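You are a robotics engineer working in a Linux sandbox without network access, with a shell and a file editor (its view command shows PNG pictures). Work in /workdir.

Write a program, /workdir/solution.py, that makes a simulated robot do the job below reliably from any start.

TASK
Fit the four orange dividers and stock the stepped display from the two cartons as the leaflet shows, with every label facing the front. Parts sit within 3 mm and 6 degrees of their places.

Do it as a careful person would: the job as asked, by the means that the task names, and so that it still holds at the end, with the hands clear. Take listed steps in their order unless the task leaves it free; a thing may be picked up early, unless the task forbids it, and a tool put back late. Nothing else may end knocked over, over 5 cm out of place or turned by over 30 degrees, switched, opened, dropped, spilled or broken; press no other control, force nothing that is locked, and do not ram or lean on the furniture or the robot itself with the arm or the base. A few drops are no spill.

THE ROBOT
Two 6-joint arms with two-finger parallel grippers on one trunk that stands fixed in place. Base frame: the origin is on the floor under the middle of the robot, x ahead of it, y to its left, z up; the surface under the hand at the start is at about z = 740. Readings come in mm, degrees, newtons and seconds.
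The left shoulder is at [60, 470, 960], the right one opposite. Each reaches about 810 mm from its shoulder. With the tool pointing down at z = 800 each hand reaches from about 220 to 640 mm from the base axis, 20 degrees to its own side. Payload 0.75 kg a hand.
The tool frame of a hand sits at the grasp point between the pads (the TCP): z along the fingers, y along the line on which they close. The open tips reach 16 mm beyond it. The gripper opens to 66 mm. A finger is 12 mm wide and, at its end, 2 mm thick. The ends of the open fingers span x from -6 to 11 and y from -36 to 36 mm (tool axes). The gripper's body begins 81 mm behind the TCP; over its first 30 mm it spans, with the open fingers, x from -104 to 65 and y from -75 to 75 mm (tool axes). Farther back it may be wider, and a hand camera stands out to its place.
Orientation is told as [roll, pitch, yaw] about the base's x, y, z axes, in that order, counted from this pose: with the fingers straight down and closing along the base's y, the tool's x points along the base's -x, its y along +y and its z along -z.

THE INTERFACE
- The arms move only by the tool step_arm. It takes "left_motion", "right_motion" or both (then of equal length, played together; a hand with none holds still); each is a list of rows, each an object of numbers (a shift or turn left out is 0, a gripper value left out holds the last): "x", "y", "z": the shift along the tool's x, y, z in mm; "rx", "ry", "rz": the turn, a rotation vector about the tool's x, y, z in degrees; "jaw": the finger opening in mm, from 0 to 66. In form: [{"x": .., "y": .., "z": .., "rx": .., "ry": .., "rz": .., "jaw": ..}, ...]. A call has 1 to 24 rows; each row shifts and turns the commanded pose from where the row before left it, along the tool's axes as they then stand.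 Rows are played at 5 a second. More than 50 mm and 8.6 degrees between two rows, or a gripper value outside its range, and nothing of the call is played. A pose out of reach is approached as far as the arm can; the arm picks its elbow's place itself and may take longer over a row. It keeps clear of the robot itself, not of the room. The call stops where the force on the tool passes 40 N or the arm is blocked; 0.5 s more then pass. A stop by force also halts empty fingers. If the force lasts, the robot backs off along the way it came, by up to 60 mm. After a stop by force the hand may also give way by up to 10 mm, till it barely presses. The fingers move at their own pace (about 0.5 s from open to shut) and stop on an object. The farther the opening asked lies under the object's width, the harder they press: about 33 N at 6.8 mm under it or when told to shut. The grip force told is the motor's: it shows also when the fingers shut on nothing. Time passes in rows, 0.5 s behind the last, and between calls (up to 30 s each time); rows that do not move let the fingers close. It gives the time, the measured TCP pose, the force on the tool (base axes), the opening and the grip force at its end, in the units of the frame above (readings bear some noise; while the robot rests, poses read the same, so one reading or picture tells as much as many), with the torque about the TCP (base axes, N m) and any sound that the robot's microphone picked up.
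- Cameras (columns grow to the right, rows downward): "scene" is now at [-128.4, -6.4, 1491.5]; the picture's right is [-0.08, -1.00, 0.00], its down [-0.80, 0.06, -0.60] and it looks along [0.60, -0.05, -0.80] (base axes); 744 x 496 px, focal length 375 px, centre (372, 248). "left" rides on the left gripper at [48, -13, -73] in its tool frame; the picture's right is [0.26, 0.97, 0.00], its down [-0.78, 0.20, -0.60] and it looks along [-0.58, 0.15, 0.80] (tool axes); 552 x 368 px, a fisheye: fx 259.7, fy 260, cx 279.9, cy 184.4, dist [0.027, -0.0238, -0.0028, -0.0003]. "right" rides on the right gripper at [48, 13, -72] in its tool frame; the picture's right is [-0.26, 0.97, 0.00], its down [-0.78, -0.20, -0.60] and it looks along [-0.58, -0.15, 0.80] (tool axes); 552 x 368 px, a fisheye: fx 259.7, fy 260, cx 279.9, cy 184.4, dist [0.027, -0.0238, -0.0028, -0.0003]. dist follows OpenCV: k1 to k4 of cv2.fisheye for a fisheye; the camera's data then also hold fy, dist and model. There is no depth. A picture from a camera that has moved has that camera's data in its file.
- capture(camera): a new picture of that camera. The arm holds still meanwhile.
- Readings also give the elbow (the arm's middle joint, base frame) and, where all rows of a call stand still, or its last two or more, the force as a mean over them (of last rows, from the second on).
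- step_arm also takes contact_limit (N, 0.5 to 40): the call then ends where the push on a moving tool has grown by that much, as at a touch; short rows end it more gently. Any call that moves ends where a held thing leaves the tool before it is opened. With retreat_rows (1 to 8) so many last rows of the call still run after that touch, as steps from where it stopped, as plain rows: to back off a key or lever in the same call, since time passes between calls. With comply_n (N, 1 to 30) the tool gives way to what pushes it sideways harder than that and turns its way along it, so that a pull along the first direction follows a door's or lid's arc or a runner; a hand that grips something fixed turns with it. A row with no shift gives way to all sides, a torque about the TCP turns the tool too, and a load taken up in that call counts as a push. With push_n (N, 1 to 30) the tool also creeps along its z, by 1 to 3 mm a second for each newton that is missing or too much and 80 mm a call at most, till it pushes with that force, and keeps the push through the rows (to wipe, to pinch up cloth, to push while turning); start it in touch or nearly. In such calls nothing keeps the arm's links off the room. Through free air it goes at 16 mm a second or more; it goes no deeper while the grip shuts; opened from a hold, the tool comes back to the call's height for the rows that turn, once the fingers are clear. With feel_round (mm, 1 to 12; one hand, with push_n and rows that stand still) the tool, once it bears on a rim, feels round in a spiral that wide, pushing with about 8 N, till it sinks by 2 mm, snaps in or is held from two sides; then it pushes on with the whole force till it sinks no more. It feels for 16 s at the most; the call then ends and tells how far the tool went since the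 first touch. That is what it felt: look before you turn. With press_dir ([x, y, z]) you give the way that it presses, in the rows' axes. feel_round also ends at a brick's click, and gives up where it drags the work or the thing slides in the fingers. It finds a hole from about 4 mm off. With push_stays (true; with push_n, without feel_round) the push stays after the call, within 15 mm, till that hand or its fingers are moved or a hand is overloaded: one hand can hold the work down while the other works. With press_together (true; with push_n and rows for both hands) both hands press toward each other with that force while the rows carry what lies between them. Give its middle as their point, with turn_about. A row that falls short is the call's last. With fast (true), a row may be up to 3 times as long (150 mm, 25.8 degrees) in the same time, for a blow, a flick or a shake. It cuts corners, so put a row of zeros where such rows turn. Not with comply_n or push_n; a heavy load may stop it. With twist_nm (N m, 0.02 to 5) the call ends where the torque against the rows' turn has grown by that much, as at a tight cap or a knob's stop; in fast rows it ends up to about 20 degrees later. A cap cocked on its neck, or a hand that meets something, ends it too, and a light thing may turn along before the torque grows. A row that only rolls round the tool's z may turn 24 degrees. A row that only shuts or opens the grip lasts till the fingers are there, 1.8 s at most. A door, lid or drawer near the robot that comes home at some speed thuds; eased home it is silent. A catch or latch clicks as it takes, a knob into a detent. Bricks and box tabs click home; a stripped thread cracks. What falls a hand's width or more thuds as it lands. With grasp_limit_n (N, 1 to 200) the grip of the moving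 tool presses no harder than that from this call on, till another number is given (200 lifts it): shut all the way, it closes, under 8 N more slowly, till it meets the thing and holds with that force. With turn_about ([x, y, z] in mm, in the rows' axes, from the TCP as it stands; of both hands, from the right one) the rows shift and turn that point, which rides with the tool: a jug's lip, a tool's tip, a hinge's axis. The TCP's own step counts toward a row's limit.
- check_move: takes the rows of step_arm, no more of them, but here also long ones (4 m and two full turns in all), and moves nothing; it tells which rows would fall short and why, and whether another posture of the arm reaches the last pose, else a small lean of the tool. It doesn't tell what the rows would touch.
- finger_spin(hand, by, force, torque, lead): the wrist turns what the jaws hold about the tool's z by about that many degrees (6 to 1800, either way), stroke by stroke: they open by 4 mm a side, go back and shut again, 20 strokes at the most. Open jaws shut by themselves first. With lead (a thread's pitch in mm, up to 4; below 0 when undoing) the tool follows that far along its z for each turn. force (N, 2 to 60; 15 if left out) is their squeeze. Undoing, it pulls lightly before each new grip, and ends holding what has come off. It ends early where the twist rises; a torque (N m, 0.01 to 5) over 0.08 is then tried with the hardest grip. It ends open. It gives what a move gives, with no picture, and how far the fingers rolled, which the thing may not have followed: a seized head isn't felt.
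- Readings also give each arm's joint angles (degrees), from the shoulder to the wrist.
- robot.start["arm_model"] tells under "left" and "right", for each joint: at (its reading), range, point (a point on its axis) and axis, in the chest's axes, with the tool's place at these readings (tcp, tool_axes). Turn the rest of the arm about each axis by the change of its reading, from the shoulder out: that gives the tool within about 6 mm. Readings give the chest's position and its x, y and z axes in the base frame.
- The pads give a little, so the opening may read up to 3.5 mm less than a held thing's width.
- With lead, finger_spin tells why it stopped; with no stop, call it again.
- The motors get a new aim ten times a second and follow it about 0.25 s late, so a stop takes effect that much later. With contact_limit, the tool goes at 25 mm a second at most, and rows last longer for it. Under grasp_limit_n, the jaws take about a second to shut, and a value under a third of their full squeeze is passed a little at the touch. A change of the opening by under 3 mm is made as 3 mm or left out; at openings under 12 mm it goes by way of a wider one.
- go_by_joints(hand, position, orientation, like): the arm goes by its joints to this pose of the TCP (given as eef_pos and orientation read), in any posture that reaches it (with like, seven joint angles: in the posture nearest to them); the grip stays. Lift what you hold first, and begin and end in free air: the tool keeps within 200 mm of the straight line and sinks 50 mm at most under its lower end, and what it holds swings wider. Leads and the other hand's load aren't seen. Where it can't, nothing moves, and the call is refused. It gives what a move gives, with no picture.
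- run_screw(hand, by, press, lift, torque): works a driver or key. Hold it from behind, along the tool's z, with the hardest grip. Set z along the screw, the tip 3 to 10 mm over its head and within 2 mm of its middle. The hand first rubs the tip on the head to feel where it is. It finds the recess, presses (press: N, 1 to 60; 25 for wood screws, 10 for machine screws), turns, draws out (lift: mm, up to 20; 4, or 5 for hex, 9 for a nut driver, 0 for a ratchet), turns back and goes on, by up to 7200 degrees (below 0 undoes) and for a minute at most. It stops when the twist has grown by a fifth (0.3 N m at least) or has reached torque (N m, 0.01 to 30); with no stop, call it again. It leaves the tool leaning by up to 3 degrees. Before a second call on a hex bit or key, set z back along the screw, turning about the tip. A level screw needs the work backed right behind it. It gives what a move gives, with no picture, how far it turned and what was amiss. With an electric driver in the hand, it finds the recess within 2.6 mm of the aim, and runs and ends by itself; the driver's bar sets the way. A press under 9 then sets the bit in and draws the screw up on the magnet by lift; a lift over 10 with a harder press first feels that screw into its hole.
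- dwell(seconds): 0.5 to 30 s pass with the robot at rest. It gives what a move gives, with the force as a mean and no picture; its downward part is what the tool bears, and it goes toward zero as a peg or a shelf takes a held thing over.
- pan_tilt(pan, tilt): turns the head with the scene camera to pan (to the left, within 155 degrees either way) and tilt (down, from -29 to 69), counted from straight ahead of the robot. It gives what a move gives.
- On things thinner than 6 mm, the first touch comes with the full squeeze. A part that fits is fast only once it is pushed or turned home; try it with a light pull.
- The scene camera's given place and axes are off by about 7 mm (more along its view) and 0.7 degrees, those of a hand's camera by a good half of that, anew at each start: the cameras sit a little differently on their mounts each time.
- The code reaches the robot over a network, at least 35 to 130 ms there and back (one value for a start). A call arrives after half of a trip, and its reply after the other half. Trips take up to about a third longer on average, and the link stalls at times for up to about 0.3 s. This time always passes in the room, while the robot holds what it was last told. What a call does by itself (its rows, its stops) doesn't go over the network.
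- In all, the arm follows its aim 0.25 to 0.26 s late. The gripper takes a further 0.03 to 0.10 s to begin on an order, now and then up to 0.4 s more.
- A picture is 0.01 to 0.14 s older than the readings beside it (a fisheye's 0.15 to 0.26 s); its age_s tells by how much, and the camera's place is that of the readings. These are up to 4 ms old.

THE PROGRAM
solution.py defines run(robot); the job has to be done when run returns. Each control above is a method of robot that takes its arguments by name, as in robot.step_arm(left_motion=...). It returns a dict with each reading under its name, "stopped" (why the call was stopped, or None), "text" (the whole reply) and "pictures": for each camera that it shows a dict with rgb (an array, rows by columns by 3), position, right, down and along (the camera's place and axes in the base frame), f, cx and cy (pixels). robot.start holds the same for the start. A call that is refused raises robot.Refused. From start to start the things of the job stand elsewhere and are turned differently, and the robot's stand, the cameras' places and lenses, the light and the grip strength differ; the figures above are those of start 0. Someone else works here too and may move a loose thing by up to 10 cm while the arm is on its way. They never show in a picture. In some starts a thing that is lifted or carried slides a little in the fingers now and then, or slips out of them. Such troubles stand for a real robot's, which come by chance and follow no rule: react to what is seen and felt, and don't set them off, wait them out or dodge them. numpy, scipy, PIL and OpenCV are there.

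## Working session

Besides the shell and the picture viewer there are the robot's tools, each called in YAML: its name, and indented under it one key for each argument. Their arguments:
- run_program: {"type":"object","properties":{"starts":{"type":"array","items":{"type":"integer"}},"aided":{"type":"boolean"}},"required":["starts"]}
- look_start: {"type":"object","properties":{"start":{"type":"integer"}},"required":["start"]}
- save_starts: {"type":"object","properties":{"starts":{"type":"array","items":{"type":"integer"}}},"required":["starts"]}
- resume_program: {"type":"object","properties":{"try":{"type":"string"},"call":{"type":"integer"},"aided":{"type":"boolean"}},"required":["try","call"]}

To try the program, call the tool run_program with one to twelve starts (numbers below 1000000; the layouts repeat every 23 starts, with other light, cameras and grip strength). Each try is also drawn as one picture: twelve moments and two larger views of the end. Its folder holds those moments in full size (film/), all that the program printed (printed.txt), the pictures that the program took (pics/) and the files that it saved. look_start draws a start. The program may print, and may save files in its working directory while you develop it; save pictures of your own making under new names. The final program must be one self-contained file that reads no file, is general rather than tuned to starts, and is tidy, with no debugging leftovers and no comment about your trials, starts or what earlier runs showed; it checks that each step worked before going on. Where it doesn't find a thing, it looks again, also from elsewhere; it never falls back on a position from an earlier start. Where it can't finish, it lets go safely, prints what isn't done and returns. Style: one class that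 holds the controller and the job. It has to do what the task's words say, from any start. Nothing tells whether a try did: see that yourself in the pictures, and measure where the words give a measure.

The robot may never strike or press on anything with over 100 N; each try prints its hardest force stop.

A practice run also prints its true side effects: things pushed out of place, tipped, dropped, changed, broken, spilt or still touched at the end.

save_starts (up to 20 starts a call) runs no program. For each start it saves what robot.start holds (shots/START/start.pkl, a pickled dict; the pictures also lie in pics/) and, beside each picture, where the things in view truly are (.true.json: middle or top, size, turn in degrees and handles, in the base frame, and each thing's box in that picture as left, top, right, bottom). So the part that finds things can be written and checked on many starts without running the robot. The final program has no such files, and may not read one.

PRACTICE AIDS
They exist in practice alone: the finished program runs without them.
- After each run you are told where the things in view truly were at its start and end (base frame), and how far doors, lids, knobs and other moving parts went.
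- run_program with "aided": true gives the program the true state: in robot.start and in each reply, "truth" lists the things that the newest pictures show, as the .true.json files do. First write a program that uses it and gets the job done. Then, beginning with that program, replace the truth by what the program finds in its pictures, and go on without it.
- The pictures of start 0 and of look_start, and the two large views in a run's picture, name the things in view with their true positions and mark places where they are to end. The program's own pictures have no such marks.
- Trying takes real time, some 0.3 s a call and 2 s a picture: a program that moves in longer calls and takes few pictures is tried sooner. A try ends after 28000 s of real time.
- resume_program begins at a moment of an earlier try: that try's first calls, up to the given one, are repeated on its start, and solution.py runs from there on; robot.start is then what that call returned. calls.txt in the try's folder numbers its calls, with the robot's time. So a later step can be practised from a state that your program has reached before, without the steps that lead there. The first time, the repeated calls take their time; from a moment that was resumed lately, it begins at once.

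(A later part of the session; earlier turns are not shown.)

```bash
cd /workdir/w; cat p3_see.py p4_fit.py
```

```text
# ------------------------------------------------------------------ pictures


def make_view(picture, frame=None):
    """A picture with its lens and the pose of its camera."""
    if frame is None:
        axes = np.array([picture['right'], picture['down'], picture['along']]).T
        frame = pose(picture['position'], Rotation.from_matrix(axes).as_matrix())
    image = np.asarray(picture['rgb'], np.float32)
    view = Record(image=image, light=(image / 255) ** GAMMA, pose=frame, guess=frame, dist=picture.get('dist'), blockers=[],
                  focal=np.array([picture['f'], picture.get('fy', picture['f'])]),
                  centre=np.array([picture['cx'], picture['cy']]), free=np.zeros(image.shape[:2], np.uint8))
    view.free[3:-3, 3:-3] = 1
    view.grey = np.log(cv2.GaussianBlur(image.mean(2), (0, 0), 0.6) + 15)
    if view.dist is not None:
        rows, columns = np.indices(view.free.shape)
        view.free[np.hypot(columns - view.centre[0], rows - view.centre[1]) > LENS_RADIUS] = 0
    return view


def bend(view, angle):
    return 1 + sum(k * angle ** (2 * n + 2) for n, k in enumerate(view.dist))


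def project(view, points):
    local = (points - view.pose[:3, 3]) @ view.pose[:3, :3]
    if view.dist is None:
        return local[..., :2] / np.maximum(local[..., 2:], 1) * view.focal + view.centre
    off = norm(local[..., :2]) + 1e-9
    angle = np.minimum(np.arctan2(off, local[..., 2]), 1.45)
    return local[..., :2] * (angle * bend(view, angle) / off)[..., None] * view.focal + view.centre


def rays_of(view, pixels):
    flat = (pixels - view.centre) / view.focal
    if view.dist is not None:
        angle = off = norm(flat) + 1e-9
        for _ in range(5):
            angle = np.minimum(off / bend(view, angle), 1.45)
        flat = flat * (np.tan(angle) / off)[..., None]
    return unit(np.concatenate([flat, np.ones_like(flat[..., :1])], -1)) @ view.pose[:3, :3].T


def lookup(image, pixels, method=cv2.INTER_LINEAR):
    """The image's values at any array of pixels; zero outside of it."""
    flat = np.asarray(pixels, np.float32).reshape(-1, 2)
    padded = np.resize(flat, (len(flat) // 1024 + 1, 1024, 2))
    values = cv2.remap(image, padded, None, method).reshape(-1, *image.shape[2:])
    return values[:len(flat)].reshape(*pixels.shape[:-1], *image.shape[2:])


def is_free(view, pixels):
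    return lookup(view.free, pixels, cv2.INTER_NEAREST) > 0


def pixel_rates(view, points, pivot):
    """How the points' pixels move with each of the six numbers of a nudge: (points, 2, 6)."""
    base = project(view, points)
    shift = np.stack([project(view, points + 0.05 * axis) - base for axis in (X, Y, Z)], -1) / 0.05
    return np.concatenate([shift, np.radians(np.cross((points - pivot)[:, None], shift))], -1)


def outline(view, thing, others):
    """The samples of the thing's edges that should show as a change of colour."""
    form, eye = thing.shape, view.pose[:3, 3]
    facing = np.einsum('nsk,nk->ns', form.sides, carry(inverse(thing.pose), eye) - form.edge) > 0
    index = np.flatnonzero(facing[:, 0] != facing[:, 1])
    index = index[is_free(view, project(view, carry(thing.pose, form.edge[index])))]
    if not len(index):
        return Record(index=index)

    def moved(by):
        return project(view, carry(thing.pose, form.edge[index] + by))

    pixels = moved(0)
    along = (moved(0.1 * form.along[index]) - pixels) * 10
    normals = unit(along[:, ::-1] * [-1, 1])
    normals *= np.sign(((moved(0.1 * form.sides[index].sum(1)) - pixels) * normals).sum(1))[:, None]
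    probes = pixels + np.array([-2, -0.3, 0.3, 2])[:, None, None] * normals
    _, which, solid, colour = cast(eye, rays_of(view, probes.reshape(-1, 2)), [thing] + others)
    which, solid, colour = which.reshape(4, -1), solid.reshape(4, -1), colour.reshape(4, -1, 3)
    distinct = (norm(colour[2] - colour[1]) > 0.15) | (form.shaded & (which[2] != 0))
    keep = ((which[1] == 0) & (solid[1] == form.owner[index]) & distinct
            & (norm(colour[0] - colour[1]) < 0.15) & (norm(colour[3] - colour[2]) < 0.15))
    return Record(index=index[keep], normals=normals[keep], inside=colour[1, keep], outside=colour[2, keep],
                  length=np.minimum(norm(along[keep]), 6), shaded=form.shaded)


def find_edges(view, pixels, marks, reach):
    """Looks along the marks' normals for their change of colour: offsets in pixels, and which were found."""
    steps = np.arange(-reach - 1.5, reach + 1.6, 0.5)
    sideways = np.array([-1.2, 0, 1.2])[:, None, None, None] * (marks.normals[:, ::-1] * [-1, 1])[:, None]
    probes = pixels[:, None] + steps[:, None] * marks.normals[:, None] + sideways
    profile = lookup(view.light, probes, cv2.INTER_CUBIC).mean(0)
    rise = (profile[:, 4:] + 2 * profile[:, 3:-1] - 2 * profile[:, 1:-3] - profile[:, :-4]) / 4
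    change = marks.outside ** GAMMA - marks.inside ** GAMMA
    expected = norm(change) / norm(marks.outside ** GAMMA + marks.inside ** GAMMA)
    slope = np.einsum('nsc,nc->ns', rise, unit(change))
    if marks.shaded:
        trust = np.minimum(expected, 0.6)[:, None]
        slope, expected = trust * slope + (1 - trust) * norm(rise), expected / 2
    steps, light = steps[3:-3], norm(profile[:, 3:-3]) + 0.01
    peaks = (slope[:, 1:-1] >= slope[:, :-2]) & (slope[:, 1:-1] >= slope[:, 2:])
    best = (peaks * slope[:, 1:-1] / light ** 0.6 * np.exp(-0.5 * (steps / reach) ** 2)).argmax(1)
    rows = np.arange(len(best))
    before, peak, after = (slope[rows, best + k] for k in range(3))
    offsets = steps[best] + np.clip(0.25 * (before - after) / (before - 2 * peak + after - 1e-12), -0.5, 0.5)
    return offsets, peaks[rows, best] & (peak / light[rows, best] > np.maximum(0.045, 0.13 * expected))


def spread(*spans):
    """Every combination of the given values, one in each row."""
    return np.stack(np.meshgrid(*spans, indexing='ij'), -1).reshape(-1, len(spans))


def edge_scores(view, thing, others, options, blur):
    """How well the thing's outline meets the picture's edges at each of many poses near its own."""
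    marks = outline(view, thing, others)
    if not len(marks.index):
        return np.zeros(len(options))
    few = slice(None, None, len(marks.index) // 250 + 1)
    pixels = project(view, thing.shape.edge[marks.index[few]] @ options[:, :3, :3].transpose(0, 2, 1) + options[:, None, :3, 3])
    image = np.log(cv2.GaussianBlur(view.image, (0, 0), blur) + 12)
    step = lookup(image, pixels + blur * marks.normals[few]) - lookup(image, pixels - blur * marks.normals[few])
    change = np.log((marks.outside + 0.06) / (marks.inside + 0.06))[few]
    agreement = np.tanh(4 * np.einsum('mnc,nc->mn', step, change) / (norm(change) ** 2 + 0.3)) * is_free(view, pixels)
    return agreement @ marks.length[few] / marks.length[few].sum()


def depth_map(view, things):
    """The distance to the nearest of the things at or beside every fourth pixel."""
    height, width = view.free.shape
    pixels = spread(np.arange(0, height + 3, 4), np.arange(0, width + 3, 4))[:, ::-1]
    depth = cast(view.pose[:3, 3], rays_of(view, pixels), things)[0].reshape((height + 6) // 4, -1)
    return cv2.erode(np.minimum(depth, 1e4).astype(np.float32), np.ones((3, 3)))


def label_in_view(view, frame, label, depth):
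    """The label's points, their pixels and how well each is seen."""
    points = carry(frame, label.points)
    pixels, sight = project(view, points), view.pose[:3, 3] - points
    facing = (label.normals @ frame[:3, :3].T * unit(sight)).sum(-1)
    clear = is_free(view, pixels) & (lookup(depth, pixels / 4, cv2.INTER_NEAREST) > norm(sight) - 3)
    return points, pixels, (np.clip((facing - 0.2) / 0.25, 0, 1) * clear).astype(np.float32)


def band(layers, weight, blur):
    """The layers without their grain and without their shading."""
    stack = np.dstack([layers * weight[..., None], weight + 1e-4]).astype(np.float32)
    fine, broad = (cv2.GaussianBlur(stack, (0, 0), sigma) for sigma in (blur, 3.5 + blur))
    return fine[..., :-1] / fine[..., -1:] - broad[..., :-1] / broad[..., -1:]


# ------------------------------------------------------------------ fitting poses to pictures


def firmness(*spreads):
    """The information matrix of a nudge whose six numbers have these standard deviations."""
    return np.diag(1 / np.square(spreads))


def edge_evidence(view, thing, marks, reach):
    """Normal equations for a nudge of the thing that brings its edges onto those in the picture."""
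    points = carry(thing.pose, thing.shape.edge[marks.index])
    offsets, found = find_edges(view, project(view, points), marks, reach)
    rates = np.einsum('nk,nkj->nj', marks.normals, pixel_rates(view, points, thing.pose[:3, 3]))
    scale = max(0.45, reach / 4)
    agreement = found / (1 + (offsets / scale) ** 2) ** 2
    weights = agreement * marks.length / 25 / scale ** 2
    return rates.T @ (rates * weights[:, None]), rates.T @ (weights * offsets), agreement @ marks.length, marks.length.sum()


def likeness(ink, seen, weight):
    """The correlation of a label with what is seen of it, and the ratio of their strengths."""
    ink_power, seen_power = (weight * ink ** 2).sum() + 1e-6, (weight * seen ** 2).sum() + 1e-6
    return (weight * ink * seen).sum() / np.sqrt(ink_power * seen_power), np.sqrt(seen_power / ink_power), ink_power


def label_score(view, frame, form, depth, blur=1.3):
    """How surely the labels show at this pose: correlation, less for a scrap of a label."""
    best = 0
    for label in form.labels:
        _, pixels, weight = label_in_view(view, frame, label, depth)
        if weight.sum() > 150:
            ink, seen = np.moveaxis(band(np.dstack([label.ink, lookup(view.grey, pixels)]), weight, blur), -1, 0)
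            correlation, _, power = likeness(ink, seen, weight)
            best = max(best, correlation * power / (power + 1))
    return best


def label_evidence(view, thing, depth, reach):
    """Normal equations for a nudge of the thing that brings its labels onto those in the picture."""
    matrix, vector, blur = np.zeros((6, 6)), np.zeros(6), max(0.8, reach / 4)
    for label in thing.shape.labels:
        points, pixels, weight = label_in_view(view, thing.pose, label, depth)
        if weight.sum() < 150:
            continue
        slope = np.dstack([lookup(view.grey, pixels + step) - lookup(view.grey, pixels - step) for step in np.eye(2) / 2])
        rates = pixel_rates(view, points.reshape(-1, 3), thing.pose[:3, 3]).reshape(*slope.shape, 6)
        layers = np.dstack([label.ink, lookup(view.grey, pixels), np.einsum('hwk,hwkj->hwj', slope, rates)])
        layers, weight = band(layers, weight, blur).reshape(-1, 8), weight.ravel()
        correlation, gain, _ = likeness(layers[:, 0], layers[:, 1], weight)
        if correlation > 0.35:
            misses, rates = gain * layers[:, 0] - layers[:, 1], layers[:, 2:]
            noise = np.average(misses ** 2, weights=weight)
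            weight = weight / (1 + misses ** 2 / (9 * noise)) / (noise * 250 * blur ** 2)
            matrix += rates.T @ (rates * weight[:, None])
            vector += rates.T @ (weight * misses)
    return matrix, vector


def as_camera_nudge(view, thing):
    """The nudge of the thing that looks the same as a nudge of the camera: 6x6."""
    out = -np.eye(6)
    out[:3, 3:] = np.radians(np.cross(np.eye(3), view.pose[:3, 3] - thing.pose[:3, 3])).T
    return out


def around(thing, view, scenery):
    return [other for other in scenery + view.blockers if other is not thing]


def fit(views, shown, loose, scenery, reaches, labels=True):
    """Moves the cameras and the loose things until the shown things match the pictures.

    Each of them is tied to its .guess by its .firm. The shown things get a .match from 0 to 1.
    """
    movers = views + loose
    pairs = [Record(view=view, thing=thing) for thing in shown for view in views]
    for pair in pairs:
        pair.others = around(pair.thing, pair.view, scenery)
        pair.depth = depth_map(pair.view, pair.others) if labels and pair.thing.shape.labels else None
    for turn, reach in enumerate(reaches):
        matrix, vector = np.zeros((6 * len(movers),) * 2), np.zeros(6 * len(movers))
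        for thing in shown:
            thing.agreed = thing.seen = 0
        for pair in pairs:
            view, thing = pair.view, pair.thing
            if turn == 0 or reach != reaches[turn - 1] or thing.shape.shaded:
                pair.marks = outline(view, thing, pair.others)
            if not len(pair.marks.index):
                continue
            normal, right, agreed, seen = edge_evidence(view, thing, pair.marks, reach)
            thing.agreed, thing.seen = thing.agreed + agreed, thing.seen + seen
            if pair.depth is not None:
                more = label_evidence(view, thing, pair.depth, reach)
                normal, right = normal + more[0], right + more[1]
            link = np.hstack([as_camera_nudge(view, thing) * (mover is view) + np.eye(6) * (mover is thing)
                              for mover in movers])
            matrix += link.T @ normal @ link
            vector += link.T @ right
        spans = [slice(6 * place, 6 * place + 6) for place in range(len(movers))]
        for mover, span in zip(movers, spans):
            mover.evidence = matrix[span, span].copy()
            matrix[span, span] += mover.firm
            vector[span] += mover.firm @ difference(mover.pose, mover.guess)
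        doubt = np.linalg.inv(matrix)
        for mover, span in zip(movers, spans):
            mover.pose, mover.doubt = nudged(mover.pose, doubt[span] @ vector), doubt[span, span]
    for thing in shown:
        thing.match = thing.agreed / (thing.seen + 20)


def steady(view):
    """A copy of the view whose camera a fit leaves where it is."""
    return Record(**{**vars(view), 'guess': view.pose, 'firm': 1e6 * np.eye(6)})


def turned(frame, angle):
    return frame @ pose(turn=Z * angle)


def peaks(scores, places, apart, count):
    """The indices of the best scores whose places lie apart."""
    scores, chosen = scores.copy(), []
    while len(chosen) < count and np.isfinite(scores.max()):
        chosen.append(scores.argmax())
        scores[norm(places - places[chosen[-1]]) < apart] = -np.inf
    return chosen


def locate(view, thing, scenery, span, rise, any_heading):
    """The best fit of a standing thing within span of its place and about rise of its height, as a new record."""
    form, others = thing.shape, around(thing, view, scenery)
    depth, camera = depth_map(view, others) if form.labels else None, steady(view)
    scenery = [other for other in scenery if other is not thing]
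    shifts = spread(*[np.linspace(-span, span, 2 * round(span / 1.8) + 1)] * 2, (-rise, 0, rise))
    options, scores = [], []
    for turn in (0,) if not any_heading else (0, 180) if form is BOX else range(0, 180, 30) if form in (TALC, GLUE) else (0,):
        trial = Record(shape=form, pose=turned(thing.pose, turn))
        options += [shifted(trial.pose, shift) for shift in shifts]
        scores += list(edge_scores(view, trial, others, np.array(options[-len(shifts):]), 2.5))
    trials = []
    places = np.c_[np.array(options)[:, :2, 3], 3 * (form is BOX) * np.array(options)[:, :2, 0]]
    for index in peaks(np.array(scores), places, 5, 4):
        trial = Record(shape=form, pose=options[index], guess=pose(thing.pose[:3, 3], options[index][:3, :3]),
                       firm=firmness(span / 4, span / 4, rise, 3 if form is DIVIDER else 0.2, 0.2, span))
        fit([camera], [trial], [trial], scenery, (7, 5, 4, 3), labels=False)
        if form.labels and form is not BOX:
            turns = range(0, 360, 4) if any_heading else range(-12, 13, 3)
            turn = max(turns, key=lambda turn: label_score(view, turned(trial.pose, turn), form, depth, 1.8))
            trial.pose, trial.guess = turned(trial.pose, turn), turned(trial.guess, turn)
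        fit([camera], [trial], [trial], scenery, (6, 4, 3, 3, 2, 2))
        trial.label = label_score(view, trial.pose, form, depth)
        trials.append(trial)
        if trial.match > 0.5 and (trial.label > 0.8 or not form.labels):
            break
    return max(trials, key=lambda trial: trial.match + trial.label)


def locate_held(view, thing, scenery, expected=0.0):
    """The best fit of a thing between the fingers, as a new record; sought widely if it matches less than expected."""
    axes, grip = view.tool[:3, :3], carry(thing.pose, thing.grasp.spot)
    scenery = [other for other in scenery if other is not thing]

    def settled(start, reaches):
        about_grip = np.eye(6)
        about_grip[:3, 3:] = np.radians(np.cross(np.eye(3), grip - start[:3, 3])).T
        link = np.kron(np.eye(2), axes.T) @ about_grip
        trial = Record(shape=thing.shape, pose=start, guess=start, firm=link.T @ firmness(2, 0.7, 2, 2, 2, 1.5) @ link)
        fit([steady(view)], [trial], [trial], scenery, reaches)
        return trial

    trials = [settled(thing.pose, (9, 9, 6, 6, 4, 3, 3, 2, 2))]
    if trials[0].match < 0.75 * expected:
        slides = spread(range(-18, 19, 3), [0], range(-18, 19, 3), [0], range(-24, 25, 4), [0])
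        options = np.array([nudged(thing.pose, (slide.reshape(2, 3) @ axes.T).ravel(), grip) for slide in slides])
        for index in peaks(edge_scores(view, thing, scenery + view.blockers, options, 4), slides, 7, 4):
            trials.append(settled(options[index], (9, 9, 6, 6, 4, 3, 3, 2, 2)))
    return max(trials, key=lambda trial: trial.match)


def likely_displays(view, options):
    """Of many poses of the display, three apart whose teal strips lie best on teal in the picture."""
    red, green, blue = np.moveaxis(cv2.GaussianBlur(view.image, (0, 0), 0.7) + 6, -1, 0)
    teal = np.clip((np.log(np.minimum(green, 1.1 * blue) / red) - 0.1) / 0.3, 0, 1) * view.free
    teal = cv2.GaussianBlur(teal, (0, 0), 1 if view.dist is None else 3)
    ys = np.r_[np.linspace(-205, 205, 24), -235, -222, 222, 235]
    points = np.array([(x, y, z) for x, z in ((0, 6), (0, 18), (88.6, 52), (176.9, 84), (176.9, 112)) for y in ys])
    pixels = project(view, points @ options[:, :3, :3].transpose(0, 2, 1) + options[:, None, :3, 3])
    scores = lookup(teal, pixels) @ np.where(np.abs(points[:, 1]) < 214, 1, -1)
    return options[peaks(scores, pixels.reshape(len(options), -1) / np.sqrt(len(points)), 8, 3)]
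```

```bash
cd /workdir/w; cat p5_arm.py p6_plan.py p7_robot.py
```

```text
# ------------------------------------------------------------------ the arms

SIDES = {'left': 1, 'right': -1}
LINKS = ((0, 0, 0), (0, 0, 0), (60, 0, 300), (0, 0, 200), (0, 0, 100), (0, 0, 70), (0, 0, 129.8))
AXES = np.array([Z, Y, Y, Z, Y, Z, Z])
UPPER_ARM, FOREARM, HAND = np.hypot(60, 300), 300.0, 199.8
CRANK = np.degrees(np.arctan2(60, 300))
# Weight (N) and its centre for the link behind each joint.
WEIGHTS = np.array([0, 9.8, 7.4, 0, 1.2, 5.9])
CENTRES = np.array([(0, 0, 0, 1), (20, 0, 200, 1), (0, 0, 130, 1), (0, 0, 0, 1), (0, 0, 50, 1), (-15, 0, 30, 1)])
COMMAND_RANGE = ((-170, -90, 14, -170, 7, -172), (170, 69.9, 160, 170, 124, 172))


def shoulder(hand):
    return np.array([60.0, 470 * SIDES[hand], 960])


def chain(hand, joints):
    """The frames behind the six joints, and last that of the tool."""
    frames = [pose(shoulder(hand))]
    for link, axis, angle in zip(LINKS, AXES, [*joints, 0]):
        frames.append(frames[-1] @ pose(link, axis * angle))
    return np.array(frames[1:])


def loads(frames, carried=0.0):
    """The torque (N m) that the weight of the arm and of what it carries puts on each joint."""
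    centres = np.einsum('jab,jb->ja', frames[:6, :3], CENTRES)
    levers = (np.triu(WEIGHTS * np.ones((6, 1)))[..., None] * (centres - frames[:6, None, :3, 3])).sum(1)
    levers += carried * (frames[6, :3, 3] - frames[:6, :3, 3])
    axes = np.einsum('jab,jb->ja', frames[:6, :3, :3], AXES[:6])
    return (levers[:, 0] * axes[:, 1] - levers[:, 1] * axes[:, 0]) / 1000


def wrist_of(tool):
    return tool[..., :3, 3] - HAND * tool[..., :3, 2]


def joints_for(hand, tool):
    """Joint angles for one tool pose or many; the arm is straight where it can't reach."""
    x, y, z = np.moveaxis(wrist_of(tool) - shoulder(hand), -1, 0)
    waist = np.arctan2(y, x)
    elbow = np.arccos(np.clip((x * x + y * y + z * z - UPPER_ARM ** 2 - FOREARM ** 2) / (2 * UPPER_ARM * FOREARM), -1, 1))
    upper = np.arctan2(np.hypot(x, y), z) - np.arctan2(FOREARM * np.sin(elbow), UPPER_ARM + FOREARM * np.cos(elbow))
    out = np.stack([np.cos(waist), np.sin(waist), 0 * waist], -1)
    along = out * np.sin(upper + elbow)[..., None] + Z * np.cos(upper + elbow)[..., None]
    across = np.cross(Z, out)
    m = np.stack([np.cross(across, along), across, along], -2) @ tool[..., :3, :3]
    angles = [waist, upper, elbow, np.arctan2(m[..., 1, 2], m[..., 0, 2]),
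              np.arccos(np.clip(m[..., 2, 2], -1, 1)), np.arctan2(m[..., 2, 1], -m[..., 2, 0])]
    return np.degrees(np.stack(angles, -1)) + [0, -CRANK, CRANK, 0, 0, 0]


def tool_pose(place, azimuth, pitch, roll=0.0):
    """Fingers down, leant forward by pitch and sideways by roll, then turned to the azimuth."""
    return pose(place, Z * azimuth) @ pose(turn=X * roll) @ pose(turn=Y * (180 - pitch))


def pulled_in(hand, tool):
    """The tool pose moved level toward the shoulder as far as the arm's reach asks."""
    arm = wrist_of(tool) - shoulder(hand)
    room = np.sqrt(max(590 ** 2 - arm[2] ** 2, 1)) - max(0, -0.2 * arm[2])
    return shifted(tool, -unit(arm * [1, 1, 0]) * max(0, norm(arm[:2]) - room))


def strain(joints):
    """A cost that grows toward the joints' limits, the straight elbow and the straight wrist."""
    room = np.minimum(joints - [-120, -50, 21, -135, 13, -160], [120, 69.3, 150, 135, 120, 160] - joints)
    return np.where(room.min(-1) > 0, np.exp(-np.abs(room) / [5, 4, 8, 25, 10, 15]).sum(-1), np.inf)


# The joints stick: at rest each lies within a band about its aim, set off and widened by its load.
def sag(torques):
    return np.array([0, -0.8, 1.5, 0, -0.2, 0]) + torques * [0, 0.18, -0.52, 0.6, 1.0, 0]


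def drag(torques):
    return np.array([0.13, 0.2, 0.1, 0.25, 0.15, 0.25]) + np.abs(torques) * [0, 0.095, 0.13, 0.3, 0.4, 0]


def skin(xs, ys, zs, spacing=13):
    """Points on the faces of a block."""
    points = block(*(np.linspace(low, high, int((high - low) / spacing) + 2) for low, high in (xs, ys, zs)))
    return points[(np.isin(points[:, 0], xs)) | np.isin(points[:, 1], ys) | np.isin(points[:, 2], zs)]


HAND_SKIN = np.vstack([skin((-20, 23), (-75, 75), (-103, -80), 10), skin((23, 65), (-24, 24), (-92, -68), 10),
                       skin((-104, -30), (-25, 25), (-138, -100)), skin((-38, 38), (-38, 38), (-220, -103), 20)])
ARM_SKIN = skin((-35, 35), (-35, 35), (60, 300), 35)
FINGER_SKIN = FINGERS[1].edge[::3]


def arm_points(frames, jaw):
    finger = FINGER_SKIN + Y * jaw / 2
    return np.vstack([carry(frames[-1], np.vstack([finger, finger * [1, -1, 1], HAND_SKIN])), carry(frames[2], ARM_SKIN)])


def cheapest_way(costs):
    """The nodes from the first to the second along the cheapest edges; None if there is no way."""
    total, before = dijkstra(np.where(np.isfinite(costs), costs, 0), indices=0, return_predecessors=True)
    way = [1]
    while np.isfinite(total[1]) and way[-1]:
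        way.append(before[way[-1]])
    return way[::-1] if np.isfinite(total[1]) else None


# ------------------------------------------------------------------ how things are held and where they go

OPEN, LIFT, STAND_OFF = 66, 42, 50
PITCHES = (0, 12, 24, 35, 45, 53, 60, 66, 72)


def grasps_at(spot, width, cost=0.0, azimuths=range(-180, 180, 10), pitches=PITCHES, roll=0, slope=90, short=0):
    """Poses of the tool in a thing's frame, aimed at the spot and short of it by so much.

    The hand comes along its fingers, or at the slope if that is steeper.
    """
    return [Record(tool=tool_pose(spot, azimuth, pitch, roll) @ pose(-short * Z), spot=np.array(spot, float), width=width,
                   cost=cost + abs(pitch - 25) / 50, away=pose(turn=Y * max(pitch - slope, 0))[:3, :3] @ -Z)
            for azimuth in azimuths for pitch in pitches]


def backed(tool, grasp, distance=STAND_OFF):
    return tool @ pose(grasp.away * distance)


def kind(form, name, weight, squeeze, grasps, period=360):
    form.name, form.weight, form.squeeze, form.grasps, form.period = name, weight, squeeze, grasps, period
    form.tools = np.array([[grasp.tool, backed(grasp.tool, grasp), shifted(grasp.tool, Z * LIFT / 2)] for grasp in grasps])


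kind(TALC, 'talc', 1.5, 20, grasps_at((0, 0, 157), 44, short=6))
kind(CAN, 'can', 1.2, 18, grasps_at((0, 0, 116), 49, 0.1) + grasps_at((0, 0, 88), 49, -0.1, pitches=PITCHES[3:]))
kind(GEL, 'gel', 1.5, 18, grasps_at((0, 0, 128), 30, 0.2, short=6) + grasps_at((0, 0, 78), 52, 0, pitches=PITCHES[3:]))
kind(TUB, 'tub', 0.6, 12, grasps_at((0, 0, 79), 51, short=7))
kind(GLUE, 'glue', 0.8, 15, grasps_at((0, 0, 86), 19, short=11))
kind(BOX, 'toothpaste', 1.0, 10, [grasp for side in (1, -1) for grasp in (
    grasps_at((0, 0, 28), 40, 0.0, (90 * side,), PITCHES[:4])
    + grasps_at((-4.4, 0, 36), 42, 0.3, (90 * side,), (0, 12, 24), -14 * side))])
kind(DIVIDER, 'divider', 0.15, 30, [grasp for x, cost, pitches in ((0, 0, PITCHES[:5]), (-18, 0.2, PITCHES[2:]), (-30, 0.5, PITCHES[4:]))
                                    for grasp in grasps_at((x, 0, 37), 4, cost, (0,), pitches, slope=30)], 180)

STOCK = [CARTON] * 2 + [TALC] * 2 + [GEL] + [CAN] * 2 + [BOX] * 2 + [TUB] * 2 + [GLUE, REST] + [DIVIDER] * 4
# The leaflet's steps in their order: what goes where, in the display's frame.
STEPS = (
    [(DIVIDER, BACK[0], y, BACK[1] + 1) for y in SLOTS],
    [(DIVIDER, FRONT[0], y, FRONT[1] + 1) for y in SLOTS],
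    [(form, BACK[0], y, BACK[1]) for form, y in ((TALC, 167.4), (TALC, 79.2), (CAN, -9.8), (CAN, -84.5), (GEL, -170.6))],
    [(BOX, FRONT[0], 123.3, FRONT[1])],
    [(BOX, FRONT[0], 123.3, FRONT[1] + 34)],
    [(form, FRONT[0], y, FRONT[1]) for form, y in ((TUB, -9.8), (TUB, -84.5), (GLUE, -170.6))])


# ------------------------------------------------------------------ the robot and its job

# What is calibrated: the display's x, y, z and heading, and for each arm its joints' offsets,
# their give under load and the camera's seat on the hand.
OWN = {'left': slice(4, 19), 'right': slice(19, 34)}
ERROR_SPREAD = np.array([15, 15, 2, 1.5] + [1, 1, 1, 2.5, 2.5, 2.5, 0.1, 0.2, 0.4, 4, 4, 4, 0.4, 0.4, 0.4] * 2)
SIGHTING_NOISE = np.diag(np.square([0.25, 0.25, 0.25, 0.06, 0.06, 0.06]))
# Views for the calibration: ahead of and beside the display's origin, height, azimuth inward, pitch.
CALIBRATION_VIEWS = ((-70, 130, 240, 10, 0), (-30, 40, 165, 0, 0), (20, 170, 180, 50, 0), (0, 0, 150, 40, 25),
                     (-70, 60, 125, -20, 15), (-50, 120, 120, 0, 40), (10, 50, 130, 70, 35), (-40, 20, 115, 0, 55))
# Views for the survey: x, y to the arm's side, height, azimuth outward, pitch.
SURVEY_VIEWS = ((350, 170, 1010, -35, -8), (460, 270, 1010, 40, 0), (520, 480, 1010, -40, 0))


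class Trouble(Exception):
    """A step did not work out."""


class Stocker:
    def __init__(self, robot):
        self.robot = robot
        self.arms = {hand: Record(bias=np.zeros(6), doubt=1, way=np.zeros(6), held=None, parked=False, lost=False)
                     for hand in SIDES}
        self.errors, self.sightings = np.zeros(len(ERROR_SPREAD)), []
        self.display = Record(shape=DISPLAY, pose=pose((520, 0, TABLE)))
        self.display_guess = self.display.pose
        self.things, self.places = [], []
        self.note(robot.start)
        for hand, arm in self.arms.items():
            arm.aim = arm.read
            arm.mount = inverse(arm.read) @ make_view(robot.start['pictures'][hand]).pose

    # -------------------------------------------------------------- where the hands truly are

    def note(self, reply):
        for hand, arm in self.arms.items():
            turn = Rotation.from_euler('xyz', reply[hand + '_orientation'], degrees=True).as_matrix()
            arm.read = pose(reply[hand + '_eef_pos'], turn * [-1, 1, -1])
            arm.jaw, arm.reply = reply[hand + '_grip_width'], {key: reply[hand + key] for key in ('_eef_pos', '_orientation', '_joint angles')}

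    def slack(self, hand, torques, errors):
        """True joint angles less the read ones."""
        own = errors[OWN[hand]]
        return own[:6] + torques * [0, own[6], own[7], own[8], own[8], 0]

    def tool(self, hand, read=None, errors=None):
        joints = joints_for(hand, self.arms[hand].read if read is None else read)
        torques = loads(chain(hand, joints))
        return chain(hand, joints + self.slack(hand, torques, self.errors if errors is None else errors))[-1]

    def misfit(self, sighting, errors):
        """How far a camera was seen to be from where the calibration puts it."""
        mount = nudged(self.arms[sighting.hand].mount, errors[OWN[sighting.hand]][9:])
        if sighting.read is None:
            return difference(mount, sighting.camera)
        display = nudged(self.display_guess, np.r_[errors[:3], 0, 0, errors[3]])
        return difference(self.tool(sighting.hand, sighting.read, errors) @ mount, display @ sighting.camera)

    def learn(self, hand, read, camera, evidence):
        """Adds a camera pose as seen against the display, or with no reading against the fingers."""
        sighting = Record(hand=hand, read=read, camera=camera,
                          weight=np.linalg.solve(np.eye(6) + evidence @ SIGHTING_NOISE, evidence))
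        self.sightings.append(sighting)
        for each in self.sightings if len(self.sightings) % 8 == 0 else [sighting]:
            now = self.misfit(each, self.errors)
            each.rates = np.zeros((6, len(self.errors)))
            for k in np.r_[:4, OWN[each.hand]]:
                each.rates[:, k] = (now - self.misfit(each, self.errors + 0.01 * np.eye(len(self.errors))[k])) / 0.01
        for _ in range(2):
            matrix, vector = np.diag(1 / ERROR_SPREAD ** 2), -self.errors / ERROR_SPREAD ** 2
            for each in self.sightings:
                off = self.misfit(each, self.errors)
                trust = 1 / (1 + off @ each.weight @ off / 30) if hasattr(each, 'settled') else 1
                matrix += trust * each.rates.T @ each.weight @ each.rates
                vector += trust * each.rates.T @ each.weight @ off
            self.errors = self.errors + np.linalg.solve(matrix, vector)
            sighting.settled = True
        self.display.pose = nudged(self.display_guess, np.r_[self.errors[:3], 0, 0, self.errors[3]])

    # -------------------------------------------------------------- pictures

    def fingers(self, hand, tool):
        return [Record(shape=form, pose=tool @ pose(Y * side * self.arms[hand].jaw / 2)) for side, form in FINGERS.items()]

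    def snap(self, hand):
        """A picture by the hand's camera, posed by the calibration."""
        view, arm = make_view(self.robot.capture(camera=hand)['pictures'][hand]), self.arms[hand]
        view.read, view.tool = arm.read, self.tool(hand)
        view.pose = view.guess = view.tool @ nudged(arm.mount, self.errors[OWN[hand]][9:])
        view.firm = firmness(0.5, 0.5, 0.5, 0.12, 0.12, 0.12)
        view.blockers = self.fingers(hand, view.tool)
        return view

    def sight_fingers(self, hand):
        view = self.snap(hand)
        view.pose = view.guess = inverse(view.tool) @ view.pose
        view.firm, view.blockers = firmness(5, 5, 5, 0.4, 0.4, 0.4), []
        fingers = self.fingers(hand, np.eye(4))
        shifts = spread(*[np.arange(-12, 12.1, 1.5)] * 3)
        scores = sum(edge_scores(view, one, [other], np.array([shifted(one.pose, -shift) for shift in shifts]), 4)
                     for one, other in (fingers, fingers[::-1]))
        view.pose = shifted(view.pose, shifts[scores.argmax()])
        fit([view], fingers, [], fingers, (8, 8, 8, 5, 5, 5, 3, 3, 3, 2, 2))
        if min(finger.match for finger in fingers) > 0.3:
            self.learn(hand, None, view.pose, view.evidence / 2)
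        return fingers

    def sight_display(self, hand):
        view = self.snap(hand)
        scenery, outcomes = self.obstacles(), []
        known = sum(s.hand == hand and s.read is not None for s in self.sightings)
        starts = [view.pose]
        if known < 3:
            eye, span = view.pose[:3, 3], np.linspace(-1, 1, 15) * (3 if known else 7)
            options = np.array([nudged(self.display.pose, np.r_[0, 0, 0, a, b, c], eye)
                                for a in span for b in span for c in span[::2]])
            starts += [self.display.pose @ inverse(option) @ view.pose for option in likely_displays(view, options)]
        for view.guess in starts:
            view.pose, view.firm = view.guess, firmness(8, 8, 8, 2, 2, 2)
            fit([view], [self.display], [], scenery, (9, 9, 6, 6, 3, 3, 2, 2))
            outcomes.append((self.display.match, view.pose, view.evidence))
        match, camera, evidence = max(outcomes, key=lambda outcome: outcome[0])
        if match > 0.45:
            self.learn(hand, view.read, inverse(self.display.pose) @ camera, evidence)
        return match

    # -------------------------------------------------------------- moving

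    def send(self, hand, aims, jaw=None, rest=0, **options):
        """Plays poses as the motors count them, then rests for some rows."""
        arm, rows = self.arms[hand], []
        for aim in aims:
            step = difference(arm.aim, aim)
            count = int(max(norm(step[:3]) / 49, norm(step[3:]) / 8.4)) + 1
            for _ in range(count):
                local = step.reshape(2, 3) @ arm.aim[:3, :3] / count
                rows.append(dict(zip(('x', 'y', 'z', 'rx', 'ry', 'rz'), local.ravel().tolist())))
                arm.aim = nudged(arm.aim, step / count)
        rows += [{'x': 0.0} for _ in range(rest if rows or rest else 1)]
        if jaw is not None:
            rows[0]['jaw'] = float(np.clip(jaw, 0, OPEN))
        for first in range(0, len(rows), 24):
            reply = self.robot.step_arm(**{hand + '_motion': rows[first:first + 24]}, **options)
            self.note(reply)
            if reply['stopped'] or 'out of reach' in reply['text']:
                arm.aim, arm.lost = arm.read, True
                print(reply['text'][:400])  # DEV
                raise Trouble(f"the {hand} arm stopped: {reply['stopped'] or 'out of reach'}")

    def follow(self, hand, path, jaw=None, rest=2, free=True):
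        """Takes the arm through true joint angles, leading each joint by what holds it back.

        What is left of the error after a move in free air goes into the lead of the next.
        """
        arm, aims, start = self.arms[hand], [], self.joints(hand)
        for before, joints in zip([start, *path], path):
            torques = loads(chain(hand, joints), arm.held.shape.weight if arm.held else 0)
            arm.way = np.clip(arm.way + (joints - before) / 0.25, -1, 1)
            lead = drag(torques) * arm.way - sag(torques) - self.slack(hand, torques, self.errors) + arm.bias
            aims.append(chain(hand, np.clip(joints + lead, *COMMAND_RANGE))[-1])
        self.send(hand, aims, jaw, rest)
        arm.doubt = min(arm.doubt + 0.2 + np.abs(path[-1] - start).max() / 20, 2)
        if rest and free:
            gain = arm.doubt / (arm.doubt + 1)
            arm.bias = np.clip(arm.bias + gain * (path[-1] - self.joints(hand)), -2, 2)
            arm.doubt *= 1 - gain

    def glide(self, hand, *goals, stride=9, jaw=None, rest=2, free=True):
        """Takes the tool along straight lines."""
        poses = [self.tool(hand)]
        for goal in goals:
            start, step = poses[-1], difference(poses[-1], goal)
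            count = int(max(norm(step[:3]), 3 * norm(step[3:])) / stride) + 1
            poses += [between(start, goal, share) for share in np.arange(1, count + 1) / count]
        self.follow(hand, joints_for(hand, np.array(poses[1:])), jaw, rest, free)

    def strain(self, hand, tools):
        return strain(joints_for(hand, tools) - self.errors[OWN[hand]][:6])

    def joints(self, hand):
        return joints_for(hand, self.tool(hand))

    def obstacles(self, *but):
        shelf = Record(shape=FURNITURE, pose=self.display.pose)
        return [shelf, self.display] + [thing for thing in self.things if not any(thing is other for other in but)]

    def clearance(self, hand, joints, jaw, obstacles, load=None):
        """The least gap between the room and the arm with what it carries (points in the tool's frame)."""
        frames = chain(hand, joints)
        points = arm_points(frames, jaw)
        if load is not None:
            points = np.vstack([points, carry(frames[-1], load)])
        return gaps(points, obstacles + [BASE]).min()

    def swing(self, hand, start, goal, jaw, obstacles, load):
        """Joint angles from start to goal in steps that are the shorter the closer things are, and the risk."""
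        shift = norm(chain(hand, goal)[-1][:3, 3] - chain(hand, start)[-1][:3, 3])
        length = max(shift, 4 * np.abs(goal - start).max(), 8 * np.abs(goal - start)[:2].max(), 1)
        path, share, risk = [], 0, 0
        while share < 1:
            gap = self.clearance(hand, start + share * (goal - start), jaw, obstacles, load)
            stride = min(np.clip(0.8 * gap, 7, 32), 12 + share * length, 5 + 0.5 * (1 - share) * length)
            risk += stride * (40 * np.exp(-gap / 6) if gap > 1 or not path else 1000)
            share = min(1, share + stride / length)
            path.append(start + share * (goal - start))
        return path, length + risk

    def travel(self, hand, goal, jaw=None, rest=2):
        """Takes the tool, and what it holds, to a pose by the clearest way."""
        arm, here = self.arms[hand], self.tool(hand)
        obstacles, arm.parked = self.obstacles(arm.held), False
        load = None if arm.held is None else carry(arm.held.in_hand, arm.held.shape.edge[::4])
        width = arm.jaw if jaw is None else max(jaw, arm.jaw)
        nodes = [here, goal] + [pulled_in(hand, shifted(end, Z * rise - X * back)) for end in (here, goal)
                                for rise in (0, 45, 95, 150, 230) for back in (0, 90) if rise or back]
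        joints = joints_for(hand, np.array(nodes))
        costs = 60 + norm(np.array(nodes)[:, None, :3, 3] - np.array(nodes)[:, :3, 3])
        costs[:, 2:][:, ~np.isfinite(self.strain(hand, np.array(nodes[2:])))] = np.inf
        paths = {}
        while (way := cheapest_way(costs)) and (fresh := [edge for edge in zip(way, way[1:]) if edge not in paths]):
            for a, b in fresh:
                paths[a, b], cost = self.swing(hand, joints[a], joints[b], width, obstacles, load)
                costs[a, b] = 60 + cost
        if not way or costs[way[:-1], way[1:]].sum() > 8000:
            raise Trouble(f'the {hand} hand has no clear way')
        for edge in zip(way, way[1:]):
            self.follow(hand, paths[edge], jaw, rest if edge[1] == 1 else 0)

    def park(self, hand):
        """Takes the arm out of the way; there, after a stop, it is given a known aim again."""
        arm = self.arms[hand]
        if not arm.parked:
            self.travel(hand, tool_pose((320, 590 * SIDES[hand], 1050), 0, 0), rest=0)
            arm.parked = True
        if arm.lost:
            arm.aim, arm.lost, arm.bias = arm.read, False, np.zeros(6)
            self.note(self.robot.go_by_joints(hand=hand, position=list(arm.reply['_eef_pos']), orientation=list(arm.reply['_orientation']),
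                                              like=list(arm.reply['_joint angles'])))

    def visit(self, hand, goal, jaw=None):
        """Travels with the other arm out of the way, and comes to rest for a picture."""
        self.park('left' if hand == 'right' else 'right')
        self.travel(hand, goal, jaw, rest=3)

    # -------------------------------------------------------------- getting to know the place

    def overview(self):
        """A picture by the head's camera with both arms out of its way."""
        for hand in SIDES:
            self.park(hand)
        return make_view(self.robot.capture(camera='scene')['pictures']['scene'])

    def find_display(self):
        options = np.array([pose((x, y, TABLE), Z * turn) for x in range(420, 660, 3)
                            for y in range(-200, 201, 6) for turn in (-6, -3, 0, 3, 6)])
        for pan, tilt in ((0, 44), (0, 52), (12, 44), (-12, 44)):
            self.robot.pan_tilt(pan=pan, tilt=tilt)
            view = self.overview()
            for option in likely_displays(view, options):
                display = Record(shape=DISPLAY, pose=option, guess=option, firm=firmness(30, 30, 0.01, 0.01, 0.01, 4))
                fit([steady(view)], [display], [display], [display], (5, 5, 3, 3, 2, 2))
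                if display.match > getattr(self.display, 'match', 0.35):
                    self.display, self.display_guess = display, display.pose
            if hasattr(self.display, 'match'):
                return
        raise Trouble('the display is not in sight')

    def survey(self, close=True):
        """Finds everything that is not yet in its place, by the head's camera and, if close, by those of the hands."""
        view = self.overview()
        view.pose = view.guess = self.display.pose @ inverse(self.display_guess) @ view.pose
        view.firm, views = firmness(12, 12, 12, 1, 1, 1), [view]
        self.things, wanted = [thing for thing in self.things if thing.home], list(STOCK)
        fit(views, [self.display], [], self.obstacles(), (5, 5, 3, 3, 2, 2))
        for hand, side in SIDES.items() if close else ():
            for x, y, z, azimuth, pitch in SURVEY_VIEWS:
                self.visit(hand, pulled_in(hand, tool_pose((x, y * side, z), azimuth * side, pitch)), OPEN)
                views.append(self.snap(hand))
        for thing in self.things:
            wanted.remove(thing.shape)
        self.things += find_things(views, wanted, self.obstacles())
        for place in self.places:
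            place.thing = place.thing if place.thing in self.things else None

    def calibrate(self, hand):
        side = SIDES[hand]
        self.travel(hand, tool_pose((340, 200 * side, 1020), -20 * side, -10))
        for jaw in (OPEN, 40, 14):
            self.send(hand, [], jaw, rest=2)
            self.sight_fingers(hand)
        for ahead, beside, height, azimuth, pitch in CALIBRATION_VIEWS:
            spot = self.display.pose @ tool_pose((ahead, beside * side, height), -azimuth * side, pitch)
            self.travel(hand, pulled_in(hand, spot), jaw=OPEN, rest=3)
            self.sight_display(hand)
        self.park(hand)
```

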